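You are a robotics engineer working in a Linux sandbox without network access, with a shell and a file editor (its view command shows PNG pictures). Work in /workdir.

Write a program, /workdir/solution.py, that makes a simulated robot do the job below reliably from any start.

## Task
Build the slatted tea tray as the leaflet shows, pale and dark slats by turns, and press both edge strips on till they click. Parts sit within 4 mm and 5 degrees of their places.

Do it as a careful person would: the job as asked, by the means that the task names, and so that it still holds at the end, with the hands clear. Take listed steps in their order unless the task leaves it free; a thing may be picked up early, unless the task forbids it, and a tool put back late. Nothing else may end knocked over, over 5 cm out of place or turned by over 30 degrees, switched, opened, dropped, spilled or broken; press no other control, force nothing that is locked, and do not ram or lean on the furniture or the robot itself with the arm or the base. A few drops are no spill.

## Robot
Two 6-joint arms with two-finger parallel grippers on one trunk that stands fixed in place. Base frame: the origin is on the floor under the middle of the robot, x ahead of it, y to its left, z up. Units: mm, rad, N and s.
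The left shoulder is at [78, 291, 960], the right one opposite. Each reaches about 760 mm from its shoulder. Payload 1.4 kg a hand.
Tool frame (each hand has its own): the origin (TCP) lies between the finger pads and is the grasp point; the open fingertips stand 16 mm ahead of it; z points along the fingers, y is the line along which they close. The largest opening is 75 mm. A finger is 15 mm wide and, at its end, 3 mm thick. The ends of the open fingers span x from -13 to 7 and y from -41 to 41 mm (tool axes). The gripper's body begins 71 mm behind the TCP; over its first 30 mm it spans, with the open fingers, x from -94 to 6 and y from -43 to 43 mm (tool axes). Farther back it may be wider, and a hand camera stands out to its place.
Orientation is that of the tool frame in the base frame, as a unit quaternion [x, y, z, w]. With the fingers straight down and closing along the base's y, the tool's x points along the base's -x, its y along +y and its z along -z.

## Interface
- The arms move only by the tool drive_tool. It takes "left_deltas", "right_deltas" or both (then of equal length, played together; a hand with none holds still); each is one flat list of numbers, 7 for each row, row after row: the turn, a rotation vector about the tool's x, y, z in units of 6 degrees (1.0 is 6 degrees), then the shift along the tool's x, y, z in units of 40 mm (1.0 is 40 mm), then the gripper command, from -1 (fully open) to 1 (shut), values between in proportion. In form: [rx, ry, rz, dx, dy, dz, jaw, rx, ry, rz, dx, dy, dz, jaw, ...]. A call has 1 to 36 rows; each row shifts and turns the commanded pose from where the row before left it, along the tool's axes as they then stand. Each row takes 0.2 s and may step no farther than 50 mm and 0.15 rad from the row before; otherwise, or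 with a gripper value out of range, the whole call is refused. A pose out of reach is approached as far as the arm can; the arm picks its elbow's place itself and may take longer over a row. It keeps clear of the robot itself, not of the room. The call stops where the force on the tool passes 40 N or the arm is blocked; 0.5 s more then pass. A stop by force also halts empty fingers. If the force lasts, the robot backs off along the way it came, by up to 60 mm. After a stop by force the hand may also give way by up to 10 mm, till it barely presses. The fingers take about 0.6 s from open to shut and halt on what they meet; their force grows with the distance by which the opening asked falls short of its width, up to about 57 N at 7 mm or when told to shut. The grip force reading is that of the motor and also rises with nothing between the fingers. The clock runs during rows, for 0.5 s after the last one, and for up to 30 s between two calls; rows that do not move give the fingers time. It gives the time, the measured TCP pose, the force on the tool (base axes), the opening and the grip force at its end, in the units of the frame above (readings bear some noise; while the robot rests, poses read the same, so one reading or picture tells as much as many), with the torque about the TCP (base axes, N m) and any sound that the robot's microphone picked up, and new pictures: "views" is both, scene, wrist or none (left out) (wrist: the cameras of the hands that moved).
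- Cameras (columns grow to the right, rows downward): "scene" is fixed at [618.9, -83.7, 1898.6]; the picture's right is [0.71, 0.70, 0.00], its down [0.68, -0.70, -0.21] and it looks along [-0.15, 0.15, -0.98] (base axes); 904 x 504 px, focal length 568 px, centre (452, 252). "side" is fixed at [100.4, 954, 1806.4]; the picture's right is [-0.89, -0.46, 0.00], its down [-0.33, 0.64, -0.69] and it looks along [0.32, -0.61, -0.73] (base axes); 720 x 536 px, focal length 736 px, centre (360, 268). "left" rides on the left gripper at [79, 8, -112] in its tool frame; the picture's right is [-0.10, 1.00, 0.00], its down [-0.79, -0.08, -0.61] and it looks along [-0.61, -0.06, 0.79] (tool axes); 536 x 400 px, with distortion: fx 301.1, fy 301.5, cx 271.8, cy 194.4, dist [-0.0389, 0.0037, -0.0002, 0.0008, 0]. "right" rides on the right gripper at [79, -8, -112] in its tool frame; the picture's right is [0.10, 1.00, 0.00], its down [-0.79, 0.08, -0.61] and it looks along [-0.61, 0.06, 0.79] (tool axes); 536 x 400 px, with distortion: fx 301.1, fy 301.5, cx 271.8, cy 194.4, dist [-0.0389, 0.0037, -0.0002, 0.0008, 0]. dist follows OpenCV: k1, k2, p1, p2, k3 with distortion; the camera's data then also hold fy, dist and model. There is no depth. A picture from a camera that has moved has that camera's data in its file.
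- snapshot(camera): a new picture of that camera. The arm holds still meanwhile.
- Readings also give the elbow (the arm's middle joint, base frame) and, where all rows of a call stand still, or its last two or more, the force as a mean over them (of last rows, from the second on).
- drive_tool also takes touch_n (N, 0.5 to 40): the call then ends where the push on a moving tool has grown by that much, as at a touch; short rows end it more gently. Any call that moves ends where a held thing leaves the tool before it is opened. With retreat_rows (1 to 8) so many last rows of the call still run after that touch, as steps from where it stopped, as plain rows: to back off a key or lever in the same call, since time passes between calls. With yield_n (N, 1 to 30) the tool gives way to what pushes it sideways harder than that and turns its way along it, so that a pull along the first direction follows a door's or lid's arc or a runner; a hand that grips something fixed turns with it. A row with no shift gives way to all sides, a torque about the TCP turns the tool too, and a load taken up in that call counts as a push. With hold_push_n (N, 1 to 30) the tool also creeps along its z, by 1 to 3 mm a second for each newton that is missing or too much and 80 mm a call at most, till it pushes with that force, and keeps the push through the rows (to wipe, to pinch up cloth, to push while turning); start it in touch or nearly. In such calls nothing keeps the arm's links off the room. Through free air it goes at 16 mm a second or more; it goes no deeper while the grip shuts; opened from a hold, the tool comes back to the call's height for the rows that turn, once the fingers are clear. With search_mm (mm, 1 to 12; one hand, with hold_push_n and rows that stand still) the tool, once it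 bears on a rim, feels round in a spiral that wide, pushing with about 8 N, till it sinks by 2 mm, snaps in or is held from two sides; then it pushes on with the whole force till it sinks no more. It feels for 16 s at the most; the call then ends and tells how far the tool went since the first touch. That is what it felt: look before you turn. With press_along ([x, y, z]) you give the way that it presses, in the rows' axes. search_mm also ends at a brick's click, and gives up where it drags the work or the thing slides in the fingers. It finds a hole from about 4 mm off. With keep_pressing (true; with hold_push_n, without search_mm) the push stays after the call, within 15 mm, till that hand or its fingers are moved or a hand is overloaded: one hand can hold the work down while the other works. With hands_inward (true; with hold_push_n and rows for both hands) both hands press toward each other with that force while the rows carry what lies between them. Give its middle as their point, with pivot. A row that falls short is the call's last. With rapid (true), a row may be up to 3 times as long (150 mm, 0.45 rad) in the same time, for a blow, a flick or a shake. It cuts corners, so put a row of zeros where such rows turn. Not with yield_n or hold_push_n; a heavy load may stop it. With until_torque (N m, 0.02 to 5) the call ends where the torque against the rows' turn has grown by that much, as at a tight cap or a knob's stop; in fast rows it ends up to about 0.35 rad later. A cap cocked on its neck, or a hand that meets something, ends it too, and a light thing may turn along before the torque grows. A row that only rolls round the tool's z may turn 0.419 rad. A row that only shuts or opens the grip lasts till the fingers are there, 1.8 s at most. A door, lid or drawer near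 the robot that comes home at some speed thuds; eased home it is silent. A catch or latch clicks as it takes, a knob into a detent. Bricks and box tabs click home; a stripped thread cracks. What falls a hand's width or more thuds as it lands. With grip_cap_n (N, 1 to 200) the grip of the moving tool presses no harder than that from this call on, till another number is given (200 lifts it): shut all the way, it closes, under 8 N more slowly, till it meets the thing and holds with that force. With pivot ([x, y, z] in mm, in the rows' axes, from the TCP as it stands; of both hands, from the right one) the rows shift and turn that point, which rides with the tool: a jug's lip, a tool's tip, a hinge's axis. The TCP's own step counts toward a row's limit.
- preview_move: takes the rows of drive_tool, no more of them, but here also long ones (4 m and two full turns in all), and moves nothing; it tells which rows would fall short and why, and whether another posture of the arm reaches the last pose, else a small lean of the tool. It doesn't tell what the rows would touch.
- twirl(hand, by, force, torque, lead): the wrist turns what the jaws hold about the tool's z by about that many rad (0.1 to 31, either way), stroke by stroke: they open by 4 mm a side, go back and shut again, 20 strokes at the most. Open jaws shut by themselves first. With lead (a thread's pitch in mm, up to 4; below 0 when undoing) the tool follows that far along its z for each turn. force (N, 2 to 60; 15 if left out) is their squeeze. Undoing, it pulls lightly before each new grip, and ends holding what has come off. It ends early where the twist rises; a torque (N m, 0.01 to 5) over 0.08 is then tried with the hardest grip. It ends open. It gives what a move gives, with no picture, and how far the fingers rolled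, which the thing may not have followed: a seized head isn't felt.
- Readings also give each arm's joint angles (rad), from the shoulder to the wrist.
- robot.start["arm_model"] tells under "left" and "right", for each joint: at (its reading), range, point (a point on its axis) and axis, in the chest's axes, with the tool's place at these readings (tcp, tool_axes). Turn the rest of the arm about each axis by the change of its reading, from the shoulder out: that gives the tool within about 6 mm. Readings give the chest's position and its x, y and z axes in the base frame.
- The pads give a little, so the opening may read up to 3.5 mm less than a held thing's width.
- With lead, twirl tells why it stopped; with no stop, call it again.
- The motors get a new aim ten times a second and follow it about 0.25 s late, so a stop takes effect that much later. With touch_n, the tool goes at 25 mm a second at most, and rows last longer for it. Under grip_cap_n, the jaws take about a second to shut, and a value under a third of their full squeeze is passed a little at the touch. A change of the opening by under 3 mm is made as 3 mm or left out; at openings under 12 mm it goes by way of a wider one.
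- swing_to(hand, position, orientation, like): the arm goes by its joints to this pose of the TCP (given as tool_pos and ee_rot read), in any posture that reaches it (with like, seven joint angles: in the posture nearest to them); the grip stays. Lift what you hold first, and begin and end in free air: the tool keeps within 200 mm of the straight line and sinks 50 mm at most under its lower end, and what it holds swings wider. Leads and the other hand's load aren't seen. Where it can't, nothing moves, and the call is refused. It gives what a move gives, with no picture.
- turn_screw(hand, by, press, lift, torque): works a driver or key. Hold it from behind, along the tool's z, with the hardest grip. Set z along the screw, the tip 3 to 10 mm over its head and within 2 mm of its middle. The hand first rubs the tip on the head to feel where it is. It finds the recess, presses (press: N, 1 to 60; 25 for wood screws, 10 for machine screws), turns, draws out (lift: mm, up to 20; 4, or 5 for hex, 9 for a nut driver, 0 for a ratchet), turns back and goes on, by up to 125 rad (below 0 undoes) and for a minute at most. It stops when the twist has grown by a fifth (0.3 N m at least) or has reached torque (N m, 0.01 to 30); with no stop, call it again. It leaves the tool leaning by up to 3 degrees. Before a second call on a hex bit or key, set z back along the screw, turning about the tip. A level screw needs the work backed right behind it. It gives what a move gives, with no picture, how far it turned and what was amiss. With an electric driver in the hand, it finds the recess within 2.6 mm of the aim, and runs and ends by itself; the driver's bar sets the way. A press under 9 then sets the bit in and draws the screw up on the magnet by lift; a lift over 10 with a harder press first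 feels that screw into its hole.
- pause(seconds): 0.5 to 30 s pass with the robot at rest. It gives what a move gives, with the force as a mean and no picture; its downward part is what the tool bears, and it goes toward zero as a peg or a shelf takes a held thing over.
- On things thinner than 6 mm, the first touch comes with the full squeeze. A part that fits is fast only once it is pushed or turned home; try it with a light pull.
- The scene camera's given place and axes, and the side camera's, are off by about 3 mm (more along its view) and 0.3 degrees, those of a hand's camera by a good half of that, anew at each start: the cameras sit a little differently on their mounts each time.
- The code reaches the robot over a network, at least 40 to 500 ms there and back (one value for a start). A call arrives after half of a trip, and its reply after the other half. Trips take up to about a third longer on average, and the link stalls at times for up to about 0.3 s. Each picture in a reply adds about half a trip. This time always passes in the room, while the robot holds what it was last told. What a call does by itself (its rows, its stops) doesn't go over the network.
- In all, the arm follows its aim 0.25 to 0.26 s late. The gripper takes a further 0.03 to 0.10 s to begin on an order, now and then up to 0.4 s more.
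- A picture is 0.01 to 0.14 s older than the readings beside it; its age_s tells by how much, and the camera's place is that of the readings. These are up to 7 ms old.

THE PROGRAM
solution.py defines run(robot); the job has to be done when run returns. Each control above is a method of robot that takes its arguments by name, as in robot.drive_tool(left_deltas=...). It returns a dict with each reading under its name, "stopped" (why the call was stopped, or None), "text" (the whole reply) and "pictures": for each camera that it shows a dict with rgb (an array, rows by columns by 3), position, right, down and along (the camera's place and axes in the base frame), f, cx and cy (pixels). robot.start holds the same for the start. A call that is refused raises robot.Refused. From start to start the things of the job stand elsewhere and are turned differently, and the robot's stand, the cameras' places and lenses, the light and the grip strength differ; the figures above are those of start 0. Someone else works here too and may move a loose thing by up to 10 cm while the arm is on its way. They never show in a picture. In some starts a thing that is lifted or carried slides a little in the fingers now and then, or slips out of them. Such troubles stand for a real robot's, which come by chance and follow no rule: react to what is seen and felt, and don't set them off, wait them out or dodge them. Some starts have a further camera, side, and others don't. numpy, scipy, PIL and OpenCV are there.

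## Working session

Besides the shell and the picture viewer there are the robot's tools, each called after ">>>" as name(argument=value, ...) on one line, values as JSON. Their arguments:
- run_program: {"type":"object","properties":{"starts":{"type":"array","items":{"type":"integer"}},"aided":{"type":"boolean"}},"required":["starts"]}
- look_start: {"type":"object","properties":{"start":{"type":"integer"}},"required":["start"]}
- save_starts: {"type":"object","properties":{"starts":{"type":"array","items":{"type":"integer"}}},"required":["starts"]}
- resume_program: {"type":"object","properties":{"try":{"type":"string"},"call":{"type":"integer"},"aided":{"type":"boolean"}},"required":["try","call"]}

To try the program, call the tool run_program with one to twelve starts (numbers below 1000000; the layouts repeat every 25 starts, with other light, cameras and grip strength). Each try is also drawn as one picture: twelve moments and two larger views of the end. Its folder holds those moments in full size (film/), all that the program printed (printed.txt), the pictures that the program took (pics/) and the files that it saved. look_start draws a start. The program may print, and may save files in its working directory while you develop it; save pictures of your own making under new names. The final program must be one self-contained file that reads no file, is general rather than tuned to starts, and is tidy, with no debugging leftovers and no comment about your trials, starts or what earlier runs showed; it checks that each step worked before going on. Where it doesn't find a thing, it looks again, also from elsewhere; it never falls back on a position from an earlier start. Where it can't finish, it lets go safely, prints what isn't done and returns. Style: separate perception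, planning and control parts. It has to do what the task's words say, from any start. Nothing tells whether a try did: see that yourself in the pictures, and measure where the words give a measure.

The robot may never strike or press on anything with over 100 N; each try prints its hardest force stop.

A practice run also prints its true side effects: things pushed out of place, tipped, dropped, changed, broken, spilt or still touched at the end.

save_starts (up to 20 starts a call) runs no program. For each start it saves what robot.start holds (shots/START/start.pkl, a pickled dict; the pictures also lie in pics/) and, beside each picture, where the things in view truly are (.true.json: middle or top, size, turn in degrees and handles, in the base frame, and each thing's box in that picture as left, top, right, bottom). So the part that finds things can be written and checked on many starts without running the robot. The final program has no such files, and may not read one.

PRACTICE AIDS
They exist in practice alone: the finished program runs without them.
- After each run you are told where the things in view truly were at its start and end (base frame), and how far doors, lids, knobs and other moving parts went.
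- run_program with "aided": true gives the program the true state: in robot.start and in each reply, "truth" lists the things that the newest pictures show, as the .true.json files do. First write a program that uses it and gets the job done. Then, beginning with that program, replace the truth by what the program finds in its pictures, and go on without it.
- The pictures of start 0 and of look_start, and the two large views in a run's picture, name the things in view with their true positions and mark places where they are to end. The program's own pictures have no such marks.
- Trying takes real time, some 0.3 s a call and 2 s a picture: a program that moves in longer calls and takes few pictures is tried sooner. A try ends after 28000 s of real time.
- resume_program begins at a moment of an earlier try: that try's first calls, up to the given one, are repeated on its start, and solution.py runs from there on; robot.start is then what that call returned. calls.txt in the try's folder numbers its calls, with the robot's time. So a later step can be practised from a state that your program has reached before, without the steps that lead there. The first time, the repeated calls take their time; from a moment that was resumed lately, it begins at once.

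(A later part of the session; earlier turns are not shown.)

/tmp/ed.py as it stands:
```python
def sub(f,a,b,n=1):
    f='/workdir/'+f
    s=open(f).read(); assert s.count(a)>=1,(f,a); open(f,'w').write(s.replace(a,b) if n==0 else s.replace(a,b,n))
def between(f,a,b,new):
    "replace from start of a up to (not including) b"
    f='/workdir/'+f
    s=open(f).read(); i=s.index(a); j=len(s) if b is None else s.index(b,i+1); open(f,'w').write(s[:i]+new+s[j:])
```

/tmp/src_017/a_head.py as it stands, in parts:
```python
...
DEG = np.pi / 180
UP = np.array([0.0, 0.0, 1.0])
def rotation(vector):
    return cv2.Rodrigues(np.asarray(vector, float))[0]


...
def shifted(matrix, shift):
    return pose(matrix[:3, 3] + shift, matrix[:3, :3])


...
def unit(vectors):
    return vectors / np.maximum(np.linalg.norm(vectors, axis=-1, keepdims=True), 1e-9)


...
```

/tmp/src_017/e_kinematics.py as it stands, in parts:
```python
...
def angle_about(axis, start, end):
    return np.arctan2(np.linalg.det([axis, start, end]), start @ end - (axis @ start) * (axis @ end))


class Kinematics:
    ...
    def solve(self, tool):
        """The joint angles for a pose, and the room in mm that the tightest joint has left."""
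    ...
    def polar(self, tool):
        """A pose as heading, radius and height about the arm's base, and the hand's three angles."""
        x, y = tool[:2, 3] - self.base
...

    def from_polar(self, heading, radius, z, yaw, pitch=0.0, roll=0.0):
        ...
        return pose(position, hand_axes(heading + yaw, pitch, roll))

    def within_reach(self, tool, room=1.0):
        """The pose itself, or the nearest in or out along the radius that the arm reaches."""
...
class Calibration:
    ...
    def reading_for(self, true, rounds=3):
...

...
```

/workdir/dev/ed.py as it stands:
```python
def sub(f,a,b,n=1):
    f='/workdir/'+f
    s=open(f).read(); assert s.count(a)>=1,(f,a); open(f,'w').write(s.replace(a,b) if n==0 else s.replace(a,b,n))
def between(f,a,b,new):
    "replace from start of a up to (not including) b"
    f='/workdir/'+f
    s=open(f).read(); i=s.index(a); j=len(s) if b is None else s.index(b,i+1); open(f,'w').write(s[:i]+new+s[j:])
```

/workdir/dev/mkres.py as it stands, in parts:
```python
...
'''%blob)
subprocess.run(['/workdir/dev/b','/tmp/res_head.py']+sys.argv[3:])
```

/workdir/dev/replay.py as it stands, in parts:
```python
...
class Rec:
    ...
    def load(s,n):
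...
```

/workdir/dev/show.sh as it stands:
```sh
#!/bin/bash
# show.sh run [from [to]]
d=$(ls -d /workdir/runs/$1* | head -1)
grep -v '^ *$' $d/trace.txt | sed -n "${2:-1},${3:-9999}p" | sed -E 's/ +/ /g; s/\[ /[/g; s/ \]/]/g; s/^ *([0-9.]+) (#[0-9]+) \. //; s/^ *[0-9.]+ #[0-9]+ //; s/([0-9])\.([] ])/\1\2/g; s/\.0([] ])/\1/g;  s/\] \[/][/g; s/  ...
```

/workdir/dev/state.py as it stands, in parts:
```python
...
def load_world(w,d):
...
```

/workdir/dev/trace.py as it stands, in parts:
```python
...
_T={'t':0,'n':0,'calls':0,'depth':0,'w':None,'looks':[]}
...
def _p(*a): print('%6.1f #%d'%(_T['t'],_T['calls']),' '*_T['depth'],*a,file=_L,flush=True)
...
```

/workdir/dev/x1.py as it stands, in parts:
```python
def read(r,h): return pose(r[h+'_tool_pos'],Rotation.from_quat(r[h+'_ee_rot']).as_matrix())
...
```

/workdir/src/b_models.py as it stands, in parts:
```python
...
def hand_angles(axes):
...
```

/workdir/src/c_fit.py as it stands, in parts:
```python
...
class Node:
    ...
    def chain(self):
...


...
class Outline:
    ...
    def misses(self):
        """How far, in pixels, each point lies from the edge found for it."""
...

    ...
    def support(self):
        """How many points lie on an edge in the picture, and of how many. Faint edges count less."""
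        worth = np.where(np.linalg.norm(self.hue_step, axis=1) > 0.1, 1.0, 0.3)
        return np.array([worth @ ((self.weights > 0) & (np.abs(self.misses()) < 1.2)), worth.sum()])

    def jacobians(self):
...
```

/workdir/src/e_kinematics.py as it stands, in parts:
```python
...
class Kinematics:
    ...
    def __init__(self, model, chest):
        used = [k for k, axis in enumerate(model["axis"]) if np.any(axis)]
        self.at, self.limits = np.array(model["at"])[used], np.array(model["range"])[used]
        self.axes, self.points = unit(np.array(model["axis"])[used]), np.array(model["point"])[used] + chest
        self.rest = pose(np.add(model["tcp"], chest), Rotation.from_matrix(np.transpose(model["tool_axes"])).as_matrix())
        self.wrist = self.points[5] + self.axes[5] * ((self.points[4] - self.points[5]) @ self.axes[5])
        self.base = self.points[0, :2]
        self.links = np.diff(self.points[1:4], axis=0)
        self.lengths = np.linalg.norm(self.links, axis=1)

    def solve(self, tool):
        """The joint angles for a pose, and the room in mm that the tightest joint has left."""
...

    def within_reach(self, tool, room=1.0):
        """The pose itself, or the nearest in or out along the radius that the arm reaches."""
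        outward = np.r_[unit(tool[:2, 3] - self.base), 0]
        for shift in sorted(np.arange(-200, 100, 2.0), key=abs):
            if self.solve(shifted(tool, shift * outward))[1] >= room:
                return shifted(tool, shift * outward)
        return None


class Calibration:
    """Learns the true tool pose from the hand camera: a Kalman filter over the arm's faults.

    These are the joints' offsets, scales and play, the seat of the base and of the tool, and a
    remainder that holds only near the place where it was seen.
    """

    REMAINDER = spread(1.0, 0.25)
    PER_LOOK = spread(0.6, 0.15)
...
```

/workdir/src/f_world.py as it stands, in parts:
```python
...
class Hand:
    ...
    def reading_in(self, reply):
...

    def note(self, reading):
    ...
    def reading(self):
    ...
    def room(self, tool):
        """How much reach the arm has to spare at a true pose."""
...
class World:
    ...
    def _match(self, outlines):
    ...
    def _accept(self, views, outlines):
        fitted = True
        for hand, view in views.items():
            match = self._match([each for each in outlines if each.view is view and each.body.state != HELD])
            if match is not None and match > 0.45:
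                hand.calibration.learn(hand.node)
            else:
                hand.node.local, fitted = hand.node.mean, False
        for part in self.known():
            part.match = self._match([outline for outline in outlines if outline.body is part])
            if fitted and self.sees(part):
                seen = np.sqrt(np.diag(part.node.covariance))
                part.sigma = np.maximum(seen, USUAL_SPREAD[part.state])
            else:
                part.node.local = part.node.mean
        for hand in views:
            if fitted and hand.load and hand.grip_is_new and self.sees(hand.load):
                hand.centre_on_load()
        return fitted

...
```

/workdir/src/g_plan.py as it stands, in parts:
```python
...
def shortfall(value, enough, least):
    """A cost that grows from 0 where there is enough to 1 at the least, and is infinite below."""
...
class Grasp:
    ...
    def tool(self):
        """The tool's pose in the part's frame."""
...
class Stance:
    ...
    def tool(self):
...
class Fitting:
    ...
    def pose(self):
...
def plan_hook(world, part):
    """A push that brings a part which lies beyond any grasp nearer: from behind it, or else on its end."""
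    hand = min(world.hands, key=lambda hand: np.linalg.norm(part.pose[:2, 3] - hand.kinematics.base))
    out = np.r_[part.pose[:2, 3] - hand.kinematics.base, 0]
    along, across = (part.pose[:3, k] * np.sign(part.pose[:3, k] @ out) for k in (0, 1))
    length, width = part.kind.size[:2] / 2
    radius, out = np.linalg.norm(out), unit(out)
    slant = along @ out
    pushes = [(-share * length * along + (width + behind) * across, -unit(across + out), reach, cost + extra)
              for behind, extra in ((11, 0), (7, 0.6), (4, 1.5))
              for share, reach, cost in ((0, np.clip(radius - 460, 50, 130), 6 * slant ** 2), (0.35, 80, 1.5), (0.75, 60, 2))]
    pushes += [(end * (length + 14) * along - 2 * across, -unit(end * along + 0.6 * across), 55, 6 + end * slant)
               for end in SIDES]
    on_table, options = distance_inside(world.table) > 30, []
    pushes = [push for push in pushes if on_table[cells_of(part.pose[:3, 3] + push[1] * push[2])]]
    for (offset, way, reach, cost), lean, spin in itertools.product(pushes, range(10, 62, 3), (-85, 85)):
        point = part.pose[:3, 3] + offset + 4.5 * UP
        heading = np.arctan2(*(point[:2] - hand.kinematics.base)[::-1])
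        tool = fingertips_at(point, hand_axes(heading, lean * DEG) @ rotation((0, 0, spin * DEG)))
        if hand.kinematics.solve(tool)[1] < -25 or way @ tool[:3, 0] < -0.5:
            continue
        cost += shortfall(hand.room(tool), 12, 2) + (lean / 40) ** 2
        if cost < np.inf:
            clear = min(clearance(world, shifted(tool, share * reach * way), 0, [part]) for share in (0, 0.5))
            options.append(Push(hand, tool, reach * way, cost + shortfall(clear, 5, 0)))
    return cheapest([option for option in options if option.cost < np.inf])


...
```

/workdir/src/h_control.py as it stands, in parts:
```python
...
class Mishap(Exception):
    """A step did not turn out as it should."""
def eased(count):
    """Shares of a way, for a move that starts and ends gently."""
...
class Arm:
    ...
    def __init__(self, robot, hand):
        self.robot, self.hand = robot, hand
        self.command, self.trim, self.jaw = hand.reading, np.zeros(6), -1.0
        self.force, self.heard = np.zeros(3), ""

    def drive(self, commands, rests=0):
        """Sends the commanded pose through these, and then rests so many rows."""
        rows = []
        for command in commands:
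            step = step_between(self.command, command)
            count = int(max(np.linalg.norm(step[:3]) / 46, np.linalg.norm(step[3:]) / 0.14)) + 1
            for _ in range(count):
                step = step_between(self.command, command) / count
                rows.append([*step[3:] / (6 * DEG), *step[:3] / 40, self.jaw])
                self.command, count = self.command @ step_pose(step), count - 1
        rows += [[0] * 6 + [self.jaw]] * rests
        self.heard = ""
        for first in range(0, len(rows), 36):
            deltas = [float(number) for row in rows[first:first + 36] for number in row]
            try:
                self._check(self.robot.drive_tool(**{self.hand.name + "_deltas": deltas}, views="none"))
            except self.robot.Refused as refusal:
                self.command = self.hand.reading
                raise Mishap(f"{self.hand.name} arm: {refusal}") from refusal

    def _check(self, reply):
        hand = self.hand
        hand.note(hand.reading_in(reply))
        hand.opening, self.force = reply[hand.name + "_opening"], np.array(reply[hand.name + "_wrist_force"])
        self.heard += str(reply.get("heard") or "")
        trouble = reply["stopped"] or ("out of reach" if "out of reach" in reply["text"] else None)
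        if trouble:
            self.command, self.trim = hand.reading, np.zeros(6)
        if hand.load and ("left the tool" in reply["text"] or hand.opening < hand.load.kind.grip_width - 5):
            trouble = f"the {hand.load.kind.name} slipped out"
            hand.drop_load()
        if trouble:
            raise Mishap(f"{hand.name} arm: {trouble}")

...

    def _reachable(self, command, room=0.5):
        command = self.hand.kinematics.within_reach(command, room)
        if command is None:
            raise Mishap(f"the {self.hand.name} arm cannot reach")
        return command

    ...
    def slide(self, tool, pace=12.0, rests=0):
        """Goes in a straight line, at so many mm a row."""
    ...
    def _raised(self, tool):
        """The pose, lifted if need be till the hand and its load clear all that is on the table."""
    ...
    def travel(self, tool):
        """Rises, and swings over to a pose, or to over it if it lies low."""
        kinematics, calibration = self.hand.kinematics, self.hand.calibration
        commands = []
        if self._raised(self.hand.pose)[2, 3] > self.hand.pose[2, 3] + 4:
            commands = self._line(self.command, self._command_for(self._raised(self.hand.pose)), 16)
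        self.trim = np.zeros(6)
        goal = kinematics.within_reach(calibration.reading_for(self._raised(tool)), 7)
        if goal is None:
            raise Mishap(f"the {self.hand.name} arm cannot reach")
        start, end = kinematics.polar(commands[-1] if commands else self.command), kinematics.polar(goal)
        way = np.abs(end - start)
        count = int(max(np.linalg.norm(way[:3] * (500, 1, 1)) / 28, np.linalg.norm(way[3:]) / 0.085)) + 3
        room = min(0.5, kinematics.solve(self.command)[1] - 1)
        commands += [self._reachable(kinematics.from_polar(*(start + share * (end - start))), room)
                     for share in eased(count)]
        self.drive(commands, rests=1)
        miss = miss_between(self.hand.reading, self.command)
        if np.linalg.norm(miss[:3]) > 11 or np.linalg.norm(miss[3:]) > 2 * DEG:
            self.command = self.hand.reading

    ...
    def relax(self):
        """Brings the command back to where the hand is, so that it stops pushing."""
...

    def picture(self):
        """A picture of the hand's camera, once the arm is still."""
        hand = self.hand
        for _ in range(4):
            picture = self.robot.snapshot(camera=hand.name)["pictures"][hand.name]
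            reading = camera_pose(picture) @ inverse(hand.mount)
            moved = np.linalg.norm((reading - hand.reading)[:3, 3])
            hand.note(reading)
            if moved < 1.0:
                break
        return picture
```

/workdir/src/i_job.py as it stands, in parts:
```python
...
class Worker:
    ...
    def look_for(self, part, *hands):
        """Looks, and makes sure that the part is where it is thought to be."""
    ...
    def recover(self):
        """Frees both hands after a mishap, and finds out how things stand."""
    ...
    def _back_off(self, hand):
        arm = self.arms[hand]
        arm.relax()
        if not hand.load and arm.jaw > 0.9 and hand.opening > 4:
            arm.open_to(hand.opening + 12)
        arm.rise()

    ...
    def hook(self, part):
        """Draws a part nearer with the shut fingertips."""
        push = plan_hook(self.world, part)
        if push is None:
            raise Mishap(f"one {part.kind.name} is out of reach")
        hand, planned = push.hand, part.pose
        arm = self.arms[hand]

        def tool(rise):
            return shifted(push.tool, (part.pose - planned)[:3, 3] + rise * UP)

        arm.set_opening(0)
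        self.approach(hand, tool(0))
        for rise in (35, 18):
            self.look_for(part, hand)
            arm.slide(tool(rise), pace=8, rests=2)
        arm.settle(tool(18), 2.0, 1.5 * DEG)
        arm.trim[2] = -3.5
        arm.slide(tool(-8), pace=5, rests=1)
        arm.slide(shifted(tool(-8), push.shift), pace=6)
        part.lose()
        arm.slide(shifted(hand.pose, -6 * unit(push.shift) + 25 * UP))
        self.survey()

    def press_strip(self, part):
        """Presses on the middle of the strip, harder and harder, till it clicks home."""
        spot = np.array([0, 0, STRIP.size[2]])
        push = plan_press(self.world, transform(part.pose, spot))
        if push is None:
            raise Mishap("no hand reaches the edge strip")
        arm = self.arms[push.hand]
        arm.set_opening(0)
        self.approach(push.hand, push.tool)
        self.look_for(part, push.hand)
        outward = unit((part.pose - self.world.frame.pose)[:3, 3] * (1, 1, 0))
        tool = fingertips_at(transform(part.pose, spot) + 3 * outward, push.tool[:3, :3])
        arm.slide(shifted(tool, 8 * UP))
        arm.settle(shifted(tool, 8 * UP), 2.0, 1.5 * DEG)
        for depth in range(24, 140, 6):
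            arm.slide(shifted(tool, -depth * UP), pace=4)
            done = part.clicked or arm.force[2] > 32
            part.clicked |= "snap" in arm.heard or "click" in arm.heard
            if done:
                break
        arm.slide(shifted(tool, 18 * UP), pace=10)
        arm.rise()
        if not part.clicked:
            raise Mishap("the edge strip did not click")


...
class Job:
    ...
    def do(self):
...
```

```bash
cd /workdir && python3 - <<'E'
import sys; sys.path.insert(0,'/workdir/dev')
from ed import *
sub('src/e_kinematics.py','''        self.lengths = np.linalg.norm(self.links, axis=1)
''','''        self.lengths = np.linalg.norm(self.links, axis=1)
        self.straight_elbow = self.at[2] - angle_about(self.axes[1], *self.links)
''')
between('src/e_kinematics.py','    def within_reach','class Calibration','''    def within_reach(self, tool, room):
        """The pose itself, or the nearest in or out along the radius that leaves this room, or else any."""
        outward = np.r_[unit(tool[:2, 3] - self.base), 0]
        for least, shift in itertools.product((room, 0.5, -8), sorted(np.arange(-200, 100, 2.0), key=abs)):
            if self.solve(shifted(tool, shift * outward))[1] >= least:
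                return shifted(tool, shift * outward)
        return None


''')
sub('src/h_control.py','''        self.force, self.heard = np.zeros(3), ""
''','''        self.force, self.heard, self.overstretched = np.zeros(3), "", False
''')
sub('src/h_control.py','''            try:
                self._check(self.robot.drive_tool(**{self.hand.name + "_deltas": deltas}, views="none"))
            except self.robot.Refused as refusal:
                self.command = self.hand.reading
                raise Mishap(f"{self.hand.name} arm: {refusal}") from refusal

    def _check(self, reply):
        hand = self.hand
        hand.note(hand.reading_in(reply))
''','''            self._call(self.robot.drive_tool, **{self.hand.name + "_deltas": deltas}, views="none")

    def _call(self, control, **arguments):
        """Uses a control of the robot, takes in its readings, and raises a mishap if anything is amiss."""
        hand = self.hand
        try:
            reply = control(**arguments)
        except self.robot.Refused as refusal:
            self.command = hand.reading
            raise Mishap(f"{hand.name} arm: {refusal}") from refusal
        hand.note(hand.reading_in(reply))
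        self.overstretched = reply[hand.name + "_joint angles"][3] < hand.kinematics.straight_elbow - 2 * DEG
''')
sub('src/h_control.py','''        if trouble:
            self.command, self.trim = hand.reading, np.zeros(6)
''','''        trouble = "the elbow has passed through straight" if self.overstretched else trouble
        if trouble:
            self.command, self.trim = hand.reading, np.zeros(6)
''')
sub('src/h_control.py','def _reachable(self, command, room=0.5):','def _reachable(self, command, room=2.5):')
sub('src/h_control.py','''        goal = kinematics.within_reach(calibration.reading_for(self._raised(tool)), 7)
        if goal is None:
            raise Mishap(f"the {self.hand.name} arm cannot reach")
''','''        goal = self._reachable(calibration.reading_for(self._raised(tool)), 7)
''')
sub('src/h_control.py','''        room = min(0.5, kinematics.solve(self.command)[1] - 1)
        commands += [self._reachable(kinematics.from_polar(*(start + share * (end - start))), room)
                     for share in eased(count)]
''','''        commands += [self._reachable(kinematics.from_polar(*(start + share * (end - start))), 7)
                     for share in eased(count)]
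''')
sub('src/h_control.py','''    def picture(self):''','''    def bend_elbow(self):
        """Brings an overstretched elbow back, which only a move by the joints can do."""
        hand = self.hand
        goal = self._reachable(shifted(hand.reading, 120 * UP), 30)
        joints = np.insert(hand.kinematics.solve(goal)[0], 2, 0.0)
        self._call(self.robot.swing_to, hand=hand.name, position=goal[:3, 3].tolist(), like=joints.tolist(),
                   orientation=Rotation.from_matrix(goal[:3, :3]).as_quat().tolist())
        self.command = goal

    def picture(self):''')
sub('src/i_job.py','''        arm = self.arms[hand]
        arm.relax()
        if not hand.load and''','''        arm = self.arms[hand]
        if arm.overstretched:
            arm.bend_elbow()
        arm.relax()
        if not hand.load and''')
sub('src/i_job.py','''        arm.slide(tool(-8), pace=5, rests=1)
        arm.slide(shifted(tool(-8), push.shift), pace=6)
''','''        for depth in (8, 14, 20):
            arm.slide(tool(-depth), pace=5, rests=1)
            if hand.pose[2, 3] < tool(2)[2, 3]:
                break
        arm.slide(shifted(tool(-depth), push.shift), pace=6)
''')
sub('src/g_plan.py','shortfall(hand.room(tool), 12, 2)','shortfall(hand.room(tool), 14, 4)')
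# matching
sub('src/c_fit.py','''        worth = np.where(np.linalg.norm(self.hue_step, axis=1) > 0.1, 1.0, 0.3)
        return np.array([worth @ ((self.weights > 0) & (np.abs(self.misses()) < 1.2)), worth.sum()])
''','''        found = (self.weights > 0) & (np.abs(self.misses()) < 1.2)
        worth = np.where(np.linalg.norm(self.hue_step, axis=1) > 0.1, 1.0, np.where(found, 0.3, 0.12))
        return np.array([worth @ found, worth.sum()])
''')
sub('src/f_world.py','''            part.match = self._match([outline for outline in outlines if outline.body is part])
''','''            part.match = self._match([outline for outline in outlines if part.node in outline.body.node.chain()])
''')
sub('src/i_job.py','''        self.look_for(part, push.hand)
        outward''','''        self.look_for(self.world.frame, push.hand)
        outward''')
E
cat > /tmp/x.py <<'E'
def go(job):
    k=job.worker; k.calibrated=True; w=job.world; h=w.hands[1]
    for _ in range(2):
        try: k.recover(); break
        except Mishap as e: _p(e, _T['reply']['right_joint angles'])
    _p(_T['reply']['right_joint angles'])
    job.do()
E
python3 dev/mkres.py 019_start42 end /tmp/x.py
```

```text
2344 lines
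```

>>> resume_program(try="019_start42", call=460)

```text
start 42: the program ran to its end; ended at 994 s after 194 calls; force stops 0; side effects: none; picture: runs/021_start42/film.png
truly, at the start (base frame, mm): tea tray frame middle [569.0, -87.0, 775.0], turned -93.0 degrees; drip pan middle [487.0, 303.0, 751.0], turned 1.0 degrees; notched bearer middle [461.0, 187.0, 750.0], turned -3.0 degrees; notched bearer middle [529.0, 136.0, 750.0], turned 2.0 degrees; pale slat middle [348.0, -353.0, 746.0], turned -88.0 degrees; dark slat middle [580.0, -343.0, 746.0], turned -97.0 degrees; pale slat middle [404.0, -346.0, 746.0], turned -86.0 degrees; dark slat middle [637.0, -331.0, 746.0], turned 88.0 degrees; pale slat middle [457.0, -334.0, 746.0], turned -90.0 degrees; dark slat middle [782.0, -374.0, 746.0], turned 21.0 degrees; pale slat middle [499.0, -336.0, 746.0], turned -88.0 degrees; edge strip middle [348.0, -77.0, 746.0], turned -88.0 degrees; edge strip middle [420.0, -50.0, 746.0], turned -83.0 degrees; short upright middle [457.0, 430.0, 790.0], turned -90.0 degrees; short upright middle [457.0, 490.0, 790.0], turned -90.0 degrees; short upright middle [457.0, 550.0, 790.0], turned -90.0 degrees
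truly, at the end (base frame, mm): tea tray frame middle [428.0, -48.0, 775.0], turned -90.0 degrees; drip pan middle [429.0, -48.0, 763.0], turned -90.0 degrees; notched bearer middle [388.0, -48.0, 786.0], turned -90.0 degrees; notched bearer middle [468.0, -47.0, 786.0], turned -90.0 degrees; pale slat middle [427.0, -84.0, 794.0], turned 0.0 degrees; dark slat middle [426.0, 26.0, 794.0], turned -180.0 degrees; pale slat middle [429.0, -158.0, 794.0], turned 0.0 degrees; dark slat middle [427.0, -47.0, 794.0], turned -180.0 degrees; pale slat middle [427.0, -10.0, 794.0], turned 0.0 degrees; dark slat middle [426.0, -122.0, 794.0], turned 0.0 degrees; pale slat middle [427.0, 64.0, 794.0], turned 0.0 degrees; edge strip middle [352.0, -48.0, 807.0], turned -90.0 degrees; edge strip middle [504.0, -48.0, 807.0], turned -90.0 degrees; short upright middle [457.0, 490.0, 790.0], turned -90.0 degrees; short upright middle [457.0, 550.0, 790.0], turned -90.0 degrees; short upright middle [457.0, 430.0, 790.0], turned -90.0 degrees
Setback: right arm: the elbow has passed through straight
The tray is built.
```

```bash
cd /workdir && W=260 dev/show.sh 021_start42 1 45; python3 dev/summ.py 021 019_start32 019_start27
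```

```text
recover
l [286.7 195.7 929.6]e[0 0 0][0 0 0]F[-0.8 0.1 -0.3] o74.6 
l [286.7 195.7 929.6]e[0 0 0][-0 0 -0]F[-0.3 0.6 -0.9] o74.6 
MISHAP right arm: the elbow has passed through straight
right arm: the elbow has passed through straight [-0.075, 1.768, 0.0, 0.009, 0.469, 1.63, -1.468]
recover
l [286.7 195.7 929.6]e[0 0 0][0 0 0]F[0.7 -0.5 0.7] o74.6 
l [286.7 195.7 929.6]e[0 0 0][-0 0 -0]F[-0.7 -1.3 0.3] o74.6 
MISHAP right arm: the elbow has passed through straight
right arm: the elbow has passed through straight [-0.072, 1.541, 0.0, 0.044, 0.738, 1.641, -1.454]
[-0.072, 1.541, 0.0, 0.044, 0.738, 1.641, -1.454]
survey
l [178.6 519.2 989.2]e[0.3 -0.9 -0.9][-0.2 -0.1 -0.4]F[0.8 -2 -3.4] o74.6 
MISHAP right arm: the elbow has passed through straight
recover
l [178.4 519.1 988.4]e[0.1 -0.3 -0.8][0.1 0.1 -0.2]F[0.6 1.8 1] o74.6 
l [178 518.4 987.5]e[-0.4 -0.6 -0.8][-0.2 0.1 0]F[1.2 2.5 1.3] o74.6 
r [243.8 -652.9 1049.6]e[0.9 -0.1 -2][0.4 0.2 0.2]F[2 -3.8 3.2] o0 room3/3 q [-62.6 26.2 0 53.8 80.9 90.3 -5.6]
r [243.6 -652.4 1048.9]e[-0.2 0.5 -0.7][0.2 0 0]F[-2.1 2.5 -3.6] o0 room3/3 q [-62.6 26.1 0 54.1 80.8 90.3 -5.7]
survey
r [178.3 -520.5 988.4]e[0.5 -0.2 -1.6][0.3 -0 0.2]F[1.3 -1.9 1.2] o0 
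SURVEY frame(430 -39.8 740.3|90.0) seated edge strip(473.5 256.5 739.9|-0.3) edge strip(560.4 -444 740.0|-0.0) seated seated seated seated seated seated dark slat(785 -366.7 740.0|21.2) seated seated
hook dark slat(785 -366.7 740.0|21.2)
push right [758.7 -395.3 755][74.6 5.7 -48.7] by [-63.9 48.2 0] c3.1
r [758 -399.4 843.1]e[-0.6 -2.8 3.1][0.1 -0.3 -0.8]F[-7.5 1.3 0.3] o0 
LOOK 1 ok r[0.7 -1.1 -1][-0.1 -0 -0] M87 
r [759 -397.7 790.7]e[-0.5 -2.4 0.8][0.1 0.1 -0.4]F[-5.5 0 0.9] o0 
LOOK 2 ok r[-0.4 0.6 0.8][-0.4 0.1 -0.1] M89 
r [760.4 -397.1 776.7]e[0.5 -1.8 3.7][0.1 -0 -0.3]F[-3.2 -0.1 0.4] o0 
r [759.9 -396.2 773]e[0.5 -1.8 2.9][0.1 -0.2 -0.5]F[12.8 -0.8 -3.5] o0 
r [766.3 -396.3 760.9]e[6.7 -1.9 17.7][-0.1 -2.2 -0.5]F[5.6 0.5 1.2] o0 
r [767.5 -396.8 760]e[7.8 -2.5 22.7][-0.2 -2.7 -0.6]F[-0.8 0.4 3] o0 
r [770.6 -397.8 758.7]e[10.8 -3.5 27.6][-0.5 -3.7 -0.8]F[-4.8 -0.5 2.9] o0 
r [713.4 -351.2 758.2]e[17.6 -4.7 27.9][-1 -5.2 -0.6]F[4.4 -1.3 2.1] o0 
r [714.1 -351.8 772.5]e[-3.7 0.6 -7.2][-0 0.6 -0.1]F[-0.7 1.1 -0.5] o0 
survey
r [178.3 -522.1 989.7]e[0.8 -1.6 -0.2][-0.1 0.1 0.2]F[1.7 -1.3 0.7] o0 
SURVEY frame(430 -39.8 740.3|90.0) seated edge strip(473.5 256.5 739.9|-0.3) edge strip(560.1 -444 740.0|0.2) seated seated seated seated seated seated dark slat(736.9 -322.3 740.0|20.3) seated seated
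carry_out dark slat(736.9 -322.3 740.0|20.3) right off17 p47 open42 ->(508 -320 740.0|0.0) plNone c0.0/0.0
r [713.6 -336.4 846]e[1.2 -2.6 3.2][-0 -0.4 -0.5]F[-6.2 0.9 0.3] o41.6 
LOOK 3 ok r[0.3 0.5 -0][-0 0.1 0] M100 
r [712.6 -332.8 778.3]e[-0.9 -0.6 1.6][0 0.2 -0.6]F[-16.7 1.8 0.7] o41.6 
LOOK 4 ok r[0.4 0.7 0.7][-0.2 0.2 0.4] M100 
r [714 -332.3 763.8]e[1.7 -0.3 3.2][0.1 -0.3 -0.3]F[13.8 -1.8 -2.5] o41.6 
r [711 -332 758.1]e[0.2 -0.8 0.1][0.2 -0 -0.5]F[-2.8 1.1 0.6] o41.6 
== 021_start42
L1 recover | 2s c2 in0 w0 lk  !right arm: the elbow has passed through straight
L6 recover | 2s c2 in0 w0 lk  !right arm: the elbow has passed through straight
L12 survey | 13s c1 in0 w0 lk  !right arm: the elbow has passed through straight
L15 recover | 6s c5 in0 w0 lk 
L23 hook dark slat(785 -366|21) | 32s c10 in0 w0 lk1-2 
L39 dark slat(736 -322|20) right off17 p47 ->(508 -320|0) plNone | 34s c17 in0 w0 lk3-6  SLID [2 0 11] [-0 -9 -0] 0s
L64 dark slat(515 -321|0) right off0 p10 ->(429 -113 788|0) pl0 | 50s c23 in1 w2 lk7-13 
L100 strip(473 256 739|-0) left off0 p10 ->(353 -39 800|-89) pl1 | 45s c22 in1 w1 lk14-19 
L133 press_strip strip(354 -39 801|-89) | 22s c14 in0 w0 lk20-20  SNAP
L149 strip(560 -444|-0) right off0 p15 ->(506 -39 800|90) pl0 | 39s c21 in1 w0 lk21-26 
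L180 press_strip strip(506 -39 802|90) | 40s c19 in0 w0 lk27-27  SNAP
== 019_start32
L1 survey | 75s c10 in0 w0 lk1-6 
L20 strip(344 -52|-86) left off0 p10 ->(312 -54|-90) plNone | 39s c13 in0 w0 lk7-10 
L40 strip(417 -69|-89) right off0 p10 ->(360 -55|90) plNone | 50s c15 in0 w0 lk11-14 
L62 pull_frame (494 -49|-90) | 22s c10 in0 w0 lk15-16 
L75 pan(477 277|4) left off8 p35 ->(494 -51 752|-91) pl0 | 95s c33 in2 w3 lk17-25  seat[2.2 1.6 -2.7 2.2 1.4 -0.4]
L124 strip(358 -57|90) left off0 p15 ->(454 220|0) plNone | 36s c14 in0 w0 lk26-29 
L145 strip(313 -54|-90) left off0 p15 ->(454 274|0) plNone | 40s c17 in0 w0 lk30-33 
L169 pull_frame (418 -52|-90) | 22s c9 in0 w0 lk34-35 
L181 bearer(513 166|1) left off0 p10 ->(394 -49 775|-90) pl0 | 50s c19 in1 w0 lk36-41 
L210 bearer(463 128|0) left off56 p20 ->(474 -49 775|-90) pl1 | 118s c44 in2 w7 lk42-50 
L275 pale slat(357 -342|-89) right off0 p10 ->(434 -12 788|-0) pl1 | 65s c22 in1 w2 lk51-56 
L309 pale slat(405 -314|-91) right off0 p10 ->(434 -87 788|-0) pl2 | 49s c18 in1 w0 lk57-62 
L337 pale slat(511 -355|-88) right off0 p10 ->(434 -161 788|-0) pl3 | 51s c19 in1 w0 lk63-68  SLID [0 0 0] [-0 0 0] 1s
L367 pale slat(454 -356|-87) right off0 p20 ->(435 60 788|-0) pl0 | 61s c22 in1 w2 lk69-74 
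L401 dark slat(555 -331|-89) right off0 p15 ->(435 23 788|-0) pl0 | 117s c41 in2 w6 lk75-83  SLID [-0 0 0] [0 5 0] 1s
L463 hook dark slat(629 -325 739|85) | 42s c9 in0 w0 lk84-85 
L478 dark slat(530 -322|83) right off0 p10 ->(434 -123 788|-0) pl2 | 61s c19 in1 w0 lk86-91 
L507 hook dark slat(715 -289 739|-80) | 43s c8 in0 w0 lk92-93 
L521 hook dark slat(597 -300|-84) | 37s c8 in0 w0 lk94-95 
L535 dark slat(536 -301|-95) right off0 p10 ->(435 -50 788|-0) pl1 | 65s c23 in1 w1 lk96-101 
L569 strip(453 275|-0) left off0 p10 ->(359 -49 800|-90) pl0 | 54s c19 in1 w1 lk102-107 
L599 press_strip strip(359 -49 802|-90) | 6s c1 in0 w0 lk108-108  !the edge strip is not where it was
L603 recover | 21s c6 in0 w0 lk 
L612 press_strip strip(359 -50 802|-90) | 12s c1 in0 w0 lk109-109  !the edge strip is not where it was
L616 recover | 15s c5 in0 w0 lk 
L624 press_strip strip(359 -50 802|-90) | 13s c1 in0 w0 lk110-110  !the edge strip is not where it was
L628 recover | 15s c5 in0 w0 lk 
L636 press_strip strip(359 -50 802|-90) | 13s c1 in0 w0 lk111-111  !the edge strip is not where it was
L640 recover | 15s c5 in0 w0 lk 
L648 press_strip strip(359 -50 802|-90) | 13s c1 in0 w0 lk112-112  !the edge strip is not where it was
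L652 recover | 15s c5 in0 w0 lk 
L660 press_strip strip(359 -50 802|-90) | 12s c1 in0 w0 lk113-113  !the edge strip is not where it was
L664 recover | 15s c5 in0 w0 lk 
L672 press_strip strip(359 -50 802|-90) | 24s c2 in0 w0 lk114-114  !the edge strip is not where it was
== 019_start27
L1 survey | 70s c10 in0 w0 lk1-6 
L20 strip(336 127|-89) left off0 p10 ->(322 84|-90) plNone | 34s c12 in0 w0 lk7-10  SLID [1 1 -3] [-0 -2 -0] 0s
L40 strip(432 56|85) left off0 p10 ->(370 83|-90) plNone | 36s c17 in0 w0 lk11-14 
L64 pull_frame (505 83|90) | 24s c9 in0 w0 lk15-16 
L76 pan(453 452|-2) left off0 p15 ->(513 81 752|-89) pl0 | 57s c19 in1 w0 lk17-22  seat[1.4 -0.8 -3.1 1.4 -1.6 -0.5]
L104 strip(371 81|-90) left off0 p15 ->(508 382|0) plNone | 33s c12 in0 w0 lk23-26 
L123 strip(320 84|-90) left off0 p15 ->(490 472|15) plNone | 34s c12 in0 w0 lk27-30 
L142 pull_frame (421 81|90) | 25s c9 in0 w0 lk31-32 
L154 bearer(483 323|2) left off0 p10 ->(482 79 775|-89) pl0 | 57s c23 in1 w0 lk33-39 
L188 bearer(519 282|-1) left off0 p10 ->(402 79 775|-88) pl1 | 51s c19 in1 w0 lk40-45 
L217 pale slat(409 -189|-89) right off0 p10 ->(444 -31 788|1) pl0 | 68s c27 in1 w2 lk46-51  SLID [-1 0. 0] [-0 0 0] 1s
L257 pale slat(349 -180|-77) right off0 p15 ->(442 42 788|1) pl1 | 64s c22 in1 w2 lk52-57 
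L291 pale slat(460 -257|83) right off0 p30 ->(441 116 788|1) pl2 | 56s c20 in1 w1 lk58-63 
L322 pale slat(509 -181|-91) right off0 p15 ->(382 -122|-15) plNone | 45s c18 in0 w0 lk64-67 
L347 pale slat(384 -120|-14) left off0 p15 ->(440 190 788|1) pl3 | 64s c22 in1 w0 lk68-73 
L379 dark slat(554 -178|88) right off0 p10 ->(443 5 788|1) pl0 | 63s c23 in1 w2 lk74-79 
L414 dark slat(604 -173 739|83) right off20 p30 ->(442 79 788|1) pl1 | 69s c27 in1 w2 lk80-85 
L453 hook dark slat(763 -191|58) | 43s c10 in0 w0 lk86-87 
L469 dark slat(695 -179|57) right off34 p47 ->(382 -122|-15) plNone | 40s c14 in0 w0 lk88-91 
L490 dark slat(381 -119|-14) left off0 p15 ->(440 153 788|1) pl2 | 69s c22 in1 w0 lk92-97 
L522 strip(489 470|14) left off0 p10 ->(365 78 800|-88) pl1 | 55s c22 in1 w0 lk98-104 
L555 press_strip strip(366 78 802|-88) | 21s c9 in0 w0 lk105-105  SNAP
L566 strip(507 381 739|-0) left off0 p15 ->(518 81 801|-88) pl0 | 53s c21 in1 w1 lk106-111 
L598 press_strip strip(517 80 802|-88) | 47s c18 in0 w0 lk112-112  SNAP
```

```bash
cd /workdir && cat runs/021_start42/calls.txt | head -12; cat > /tmp/q.py <<'E'
exec(open('/workdir/dev/replay.py').read().split("if __name__")[0])
st,_,end=pickle.load(open('/workdir/runs/019_start42/looks.pkl','rb')); job=Job(type('R',(),{'start':st})); load_world(job.world,end)
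h=job.world.hands[1]; k=h.kinematics
def fk(q):
    move=np.eye(4)
    for axis,point,angle in zip(k.axes,k.points,np.array(q)-k.at):
        turn=rotation(angle*axis); move=move@pose(point-turn@point,turn)
    return move@k.rest
for q in ([-0.075, 1.768, 0.009, 0.469, 1.63, -1.468],[-0.072, 1.541, 0.044, 0.738, 1.641, -1.454]):
    T=fk(q); print(T[:3,3],np.array(hand_angles(T[:3,:3]))/DEG,k.solve(T))
    G=k.within_reach(shifted(T,120*UP),30); print(' goal',G[:3,3],k.solve(G))
E
python3 /tmp/q.py
```

```text
1 3.6 s drive_tool
2 7.0 s drive_tool
3 7.0 s snapshot
4 7.1 s snapshot
5 19.9 s drive_tool
6 19.9 s snapshot
7 20.1 s snapshot
8 25.4 s drive_tool
9 25.5 s snapshot
10 25.6 s snapshot
11 30.4 s drive_tool
12 30.5 s snapshot
[ 767.3 -406.7  765.2] [ 76.3   4.  -51.3] (array([-0.1,  1.5,  0.5,  0.2,  1.6, -1.5]), np.float64(3.4346121457244863))
 goal [ 735.7 -402.   885.2] (array([-0.1,  1.1,  0.9,  0.2,  1.6, -1.5]), np.float64(31.010311424089593))
[ 753.2 -405.3  859.1] [ 76.1   3.1 -47. ] (array([-0.1,  1.3,  0.4,  0.5,  1.6, -1.5]), np.float64(2.4728266604981854))
 goal [ 691.9 -396.   979.1] (array([-0.1,  0.8,  0.9,  0.5,  1.6, -1.4]), np.float64(31.793657848883356))
```

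```bash
cd /workdir && sed -n 459,480p runs/021_start42/calls.txt | tr '\n' ';'; cat > /tmp/x.py <<'E'
def go(job):
    k=job.worker; k.calibrated=True; w=job.world; h=w.hands[1]; a=k.arms[h]
    for _ in range(3):
        try: a.bend_elbow(); _p(_T['reply']['text']); break
        except Mishap as e: _p(e, _T['reply']['text'])
E
python3 dev/mkres.py 019_start42 end /tmp/x.py
```

```text
459 697.9 s drive_tool;460 702.0 s drive_tool;461 703.0 s pause;462 703.8 s drive_tool;463 704.6 s drive_tool;464 705.4 s drive_tool;465 706.1 s drive_tool;466 706.9 s drive_tool;467 708.3 s swing_to;468 714.9 s drive_tool;469 722.2 s drive_tool;470 723.0 s drive_tool;471 723.7 s drive_tool;472 725.1 s swing_to;473 725.9 s drive_tool;474 726.6 s drive_tool;475 729.0 s drive_tool;476 729.1 s snapshot;477 729.2 s snapshot;478 737.2 s drive_tool;479 737.3 s snapshot;480 740.0 s drive_tool;2342 lines
```

>>> resume_program(try="019_start42", call=460)

```text
start 42: the program ran to its end; ended at 706 s after 4 calls; force stops 0; side effects: none; picture: runs/022_start42/film.png
truly, at the start (base frame, mm): tea tray frame middle [569.0, -87.0, 775.0], turned -93.0 degrees; drip pan middle [487.0, 303.0, 751.0], turned 1.0 degrees; notched bearer middle [461.0, 187.0, 750.0], turned -3.0 degrees; notched bearer middle [529.0, 136.0, 750.0], turned 2.0 degrees; pale slat middle [348.0, -353.0, 746.0], turned -88.0 degrees; dark slat middle [580.0, -343.0, 746.0], turned -97.0 degrees; pale slat middle [404.0, -346.0, 746.0], turned -86.0 degrees; dark slat middle [637.0, -331.0, 746.0], turned 88.0 degrees; pale slat middle [457.0, -334.0, 746.0], turned -90.0 degrees; dark slat middle [782.0, -374.0, 746.0], turned 21.0 degrees; pale slat middle [499.0, -336.0, 746.0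], turned -88.0 degrees; edge strip middle [348.0, -77.0, 746.0], turned -88.0 degrees; edge strip middle [420.0, -50.0, 746.0], turned -83.0 degrees; short upright middle [457.0, 430.0, 790.0], turned -90.0 degrees; short upright middle [457.0, 490.0, 790.0], turned -90.0 degrees; short upright middle [457.0, 550.0, 790.0], turned -90.0 degrees
truly, at the end (base frame, mm): tea tray frame middle [428.0, -48.0, 775.0], turned -90.0 degrees; drip pan middle [429.0, -48.0, 763.0], turned -90.0 degrees; notched bearer middle [388.0, -48.0, 786.0], turned -90.0 degrees; notched bearer middle [468.0, -48.0, 786.0], turned -90.0 degrees; pale slat middle [426.0, -85.0, 794.0], turned -1.0 degrees; dark slat middle [426.0, 26.0, 794.0], turned 180.0 degrees; pale slat middle [429.0, -159.0, 794.0], turned 0.0 degrees; dark slat middle [426.0, -48.0, 794.0], turned 180.0 degrees; pale slat middle [426.0, -11.0, 794.0], turned 0.0 degrees; dark slat middle [784.0, -375.0, 746.0], turned 21.0 degrees; pale slat middle [427.0, 63.0, 794.0], turned 0.0 degrees; edge strip middle [471.0, 247.0, 746.0], turned 0.0 degrees; edge strip middle [558.0, -451.0, 746.0], turned -180.0 degrees; short upright middle [457.0, 430.0, 790.0], turned -90.0 degrees; short upright middle [457.0, 490.0, 790.0], turned -90.0 degrees; tall upright middle [553.0, 430.0, 826.0], turned -90.0 degrees
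```

```bash
cd /workdir && grep -v "left_\|chest\|torque\|gripper\|opening" runs/022_start42/trace.txt | cut -c1-400
```

```text
 704.4 #2  right arm: the elbow has passed through straight t: 704.4
right_tool_pos: [753.0, -405.2, 857.5]
right_ee_rot: [-0.574, 0.716, -0.297, 0.264]
right_wrist_force: [8.5, -1.6, 1.0]
right_joint angles: [-0.072, 1.543, 0.0, 0.044, 0.74, 1.641, -1.454]
right_elbow: [343.0, -319.8, 966.8]
stops so far: 1
 705.3 #3  right arm: the elbow has passed through straight t: 705.3
right_tool_pos: [720.8, -399.3, 946.3]
right_ee_rot: [-0.575, 0.728, -0.28, 0.247]
right_wrist_force: [4.5, -0.9, 0.8]
right_joint angles: [-0.065, 1.351, 0.0, 0.033, 0.997, 1.649, -1.435]
right_elbow: [336.9, -318.1, 1016.9]
stops so far: 1
 706.3 #4  right arm: the elbow has passed through straight t: 706.3
right_tool_pos: [665.2, -390.1, 1036.1]
right_ee_rot: [-0.578, 0.74, -0.259, 0.227]
right_wrist_force: [2.6, 0.4, 1.0]
right_joint angles: [-0.052, 1.138, 0.0, 0.035, 1.269, 1.658, -1.41]
right_elbow: [318.9, -314.0, 1071.0]
stops so far: 1
```

```bash
cd /workdir && python3 - <<'E'
import sys; sys.path.insert(0,'/workdir/dev')
from ed import *
sub('src/h_control.py','''        trouble = "the elbow has passed through straight" if self.overstretched else trouble
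''','')
sub('src/h_control.py','''views="none")

    def _call(''','''views="none")
            if self.overstretched:
                raise Mishap(f"the {self.hand.name} elbow has passed through straight")

    def _call(''')
between('src/h_control.py','    def bend_elbow','    def picture','''    def bend_elbow(self):
        """Brings an overstretched elbow back, which only a long move by the joints can do."""
        hand = self.hand
        heading, _, z, yaw, *lean = hand.kinematics.polar(hand.reading)
        for goal in (self._reachable(shifted(hand.reading, 120 * UP)),
                     self._reachable(hand.kinematics.from_polar(heading, 350, z + 150, yaw, *np.divide(lean, 3)))):
            self._call(self.robot.swing_to, hand=hand.name, position=goal[:3, 3].tolist(),
                       orientation=Rotation.from_matrix(goal[:3, :3]).as_quat().tolist(),
                       like=np.insert(hand.kinematics.solve(goal)[0], 2, 0.0).tolist())
            self.command = hand.reading

''')
E
python3 dev/mkres.py 019_start42 end /tmp/x.py
```

```text
2345 lines
```

>>> resume_program(try="019_start42", call=460)

```text
start 42: the program ran to its end; ended at 706 s after 3 calls; force stops 0; side effects: none; picture: runs/023_start42/film.png
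truly, at the start (base frame, mm): tea tray frame middle [569.0, -87.0, 775.0], turned -93.0 degrees; drip pan middle [487.0, 303.0, 751.0], turned 1.0 degrees; notched bearer middle [461.0, 187.0, 750.0], turned -3.0 degrees; notched bearer middle [529.0, 136.0, 750.0], turned 2.0 degrees; pale slat middle [348.0, -353.0, 746.0], turned -88.0 degrees; dark slat middle [580.0, -343.0, 746.0], turned -97.0 degrees; pale slat middle [404.0, -346.0, 746.0], turned -86.0 degrees; dark slat middle [637.0, -331.0, 746.0], turned 88.0 degrees; pale slat middle [457.0, -334.0, 746.0], turned -90.0 degrees; dark slat middle [782.0, -374.0, 746.0], turned 21.0 degrees; pale slat middle [499.0, -336.0, 746.0], turned -88.0 degrees; edge strip middle [348.0, -77.0, 746.0], turned -88.0 degrees; edge strip middle [420.0, -50.0, 746.0], turned -83.0 degrees; short upright middle [457.0, 430.0, 790.0], turned -90.0 degrees; short upright middle [457.0, 490.0, 790.0], turned -90.0 degrees; short upright middle [457.0, 550.0, 790.0], turned -90.0 degrees
truly, at the end (base frame, mm): tea tray frame middle [428.0, -48.0, 775.0], turned -90.0 degrees; drip pan middle [429.0, -48.0, 763.0], turned -90.0 degrees; notched bearer middle [388.0, -48.0, 786.0], turned -90.0 degrees; notched bearer middle [468.0, -48.0, 786.0], turned -90.0 degrees; pale slat middle [426.0, -85.0, 794.0], turned -1.0 degrees; dark slat middle [426.0, 26.0, 794.0], turned 180.0 degrees; pale slat middle [429.0, -159.0, 794.0], turned 0.0 degrees; dark slat middle [426.0, -48.0, 794.0], turned 180.0 degrees; pale slat middle [426.0, -11.0, 794.0], turned 0.0 degrees; dark slat middle [784.0, -375.0, 746.0], turned 21.0 degrees; pale slat middle [427.0, 63.0, 794.0], turned 0.0 degrees; edge strip middle [471.0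, 247.0, 746.0], turned 0.0 degrees; edge strip middle [558.0, -451.0, 746.0], turned -180.0 degrees; short upright middle [457.0, 430.0, 790.0], turned -90.0 degrees; short upright middle [457.0, 490.0, 790.0], turned -90.0 degrees; tall upright middle [553.0, 430.0, 826.0], turned -90.0 degrees
```

```bash
cd /workdir && grep -v "left_\|chest\|torque\|gripper\|opening" runs/023_start42/trace.txt | cut -c1-400
```

```text
 706.2 #3  t: 706.2
right_tool_pos: [626.5, -369.6, 919.8]
right_ee_rot: [-0.574, 0.799, -0.139, 0.113]
right_wrist_force: [6.1, -0.8, 1.3]
right_joint angles: [-0.024, 1.299, 0.0, 0.038, 1.454, 1.655, -1.285]
right_elbow: [333.9, -307.1, 1030.9]
stops so far: 1
```

```bash
cd /workdir && cat > /tmp/x.py <<'E'
def go(job):
    k=job.worker; k.calibrated=True; w=job.world; h=w.hands[1]; a=k.arms[h]; K=h.kinematics
    def edge(z,room):
        heading,r,_,yaw,*lean=K.polar(h.reading)
        return K.within_reach(K.from_polar(heading,r+60,z,yaw,*lean),room)
    def go_(cs):
        try: a.drive(cs)
        except Mishap as e: pass
        _p(h.reading[:3,3],np.array(_T['reply']['right_joint angles'])/DEG,_T['reply']['stopped'],'out of reach' in _T['reply']['text'])
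    z=h.reading[2,3]
    go_([edge(z+d,2) for d in range(20,181,20)])
    go_([edge(z+180,-3)])
    go_([edge(z+180-d,-3) for d in range(20,81,20)]+[edge(z+80,10),edge(z+80,25)])
E
python3 dev/mkres.py 019_start42 end /tmp/x.py
```

```text
2353 lines
```

>>> resume_program(try="019_start42", call=460)

```text
start 42: the program ran to its end; ended at 708 s after 4 calls; force stops 0; side effects: none; picture: runs/024_start42/film.png
truly, at the start (base frame, mm): tea tray frame middle [569.0, -87.0, 775.0], turned -93.0 degrees; drip pan middle [487.0, 303.0, 751.0], turned 1.0 degrees; notched bearer middle [461.0, 187.0, 750.0], turned -3.0 degrees; notched bearer middle [529.0, 136.0, 750.0], turned 2.0 degrees; pale slat middle [348.0, -353.0, 746.0], turned -88.0 degrees; dark slat middle [580.0, -343.0, 746.0], turned -97.0 degrees; pale slat middle [404.0, -346.0, 746.0], turned -86.0 degrees; dark slat middle [637.0, -331.0, 746.0], turned 88.0 degrees; pale slat middle [457.0, -334.0, 746.0], turned -90.0 degrees; dark slat middle [782.0, -374.0, 746.0], turned 21.0 degrees; pale slat middle [499.0, -336.0, 746.0], turned -88.0 degrees; edge strip middle [348.0, -77.0, 746.0], turned -88.0 degrees; edge strip middle [420.0, -50.0, 746.0], turned -83.0 degrees; short upright middle [457.0, 430.0, 790.0], turned -90.0 degrees; short upright middle [457.0, 490.0, 790.0], turned -90.0 degrees; short upright middle [457.0, 550.0, 790.0], turned -90.0 degrees
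truly, at the end (base frame, mm): tea tray frame middle [428.0, -48.0, 775.0], turned -90.0 degrees; drip pan middle [429.0, -48.0, 763.0], turned -90.0 degrees; notched bearer middle [388.0, -48.0, 786.0], turned -90.0 degrees; notched bearer middle [468.0, -48.0, 786.0], turned -90.0 degrees; pale slat middle [426.0, -85.0, 794.0], turned -1.0 degrees; dark slat middle [426.0, 26.0, 794.0], turned 180.0 degrees; pale slat middle [429.0, -159.0, 794.0], turned 0.0 degrees; dark slat middle [426.0, -48.0, 794.0], turned 180.0 degrees; pale slat middle [426.0, -11.0, 794.0], turned 0.0 degrees; dark slat middle [784.0, -375.0, 746.0], turned 21.0 degrees; pale slat middle [427.0, 63.0, 794.0], turned 0.0 degrees; edge strip middle [471.0, 247.0, 746.0], turned 0.0 degrees; edge strip middle [558.0, -451.0, 746.0], turned -180.0 degrees; short upright middle [457.0, 430.0, 790.0], turned -90.0 degrees; short upright middle [457.0, 490.0, 790.0], turned -90.0 degrees; tall upright middle [553.0, 430.0, 826.0], turned -90.0 degrees
```

```bash
cd /workdir && cat runs/024_start42/trace.txt | cut -c1-300
```

```text
 705.5 #2   MISHAP the right elbow has passed through straight
 705.5 #2  [ 750.7 -405.2  938.6] [ -4.3  80.8   0.    2.   46.7  93.4 -84. ] None False
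 706.3 #3   MISHAP the right elbow has passed through straight
 706.3 #3  [ 750.4 -405.8  943.4] [ -4.3  76.    0.   10.5  43.2  93.4 -84. ] None False
 708.3 #4   MISHAP the right elbow has passed through straight
 708.3 #4  [ 758.1 -406.4  843.7] [ -4.2  90.3   0.    2.4  39.5  93.7 -83.7] None False
```

```bash
cd /workdir && cat > /tmp/x.py <<'E'
def go(job):
    k=job.worker; k.calibrated=True; w=job.world; h=w.hands[1]; a=k.arms[h]; K=h.kinematics
    heading,r,z,yaw,*lean=K.polar(h.reading)
    def edge(z,room,less=0):
        T=K.from_polar(heading,r+60,z,yaw,lean[0],lean[1]+less)
        T=K.within_reach(T,max(room,0.5))
        return shifted(T,max(0,-room)*np.r_[np.cos(heading),np.sin(heading),0])
    def go_(name,cs):
        try: a.drive(cs,rests=1)
        except Mishap as e: pass
        _p(name,h.reading[:3,3],np.array(_T['reply']['right_joint angles'])/DEG,_T['reply']['stopped'],'out of reach' in _T['reply']['text'])
        return not a.overstretched and _T['reply']['right_joint angles'][3]>0.4
    go_('up',[edge(z+d,2) for d in range(20,141,20)])
    z+=140
    for room in (-3,-10):
      for dz,dl in ((60,0),(-60,0),(0,0.25),(0,-0.25)):
        go_('out',[edge(z,room)])
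        if go_('edge %d %d %.1f'%(room,dz,dl),[edge(z+dz*s,room,dl*s) for s in (0.33,0.66,1)]): return
        if go_('in',[edge(z+dz,10,dl),edge(z+dz,20,dl)]): return
E
python3 dev/mkres.py 019_start42 end /tmp/x.py
```

```text
2359 lines
```

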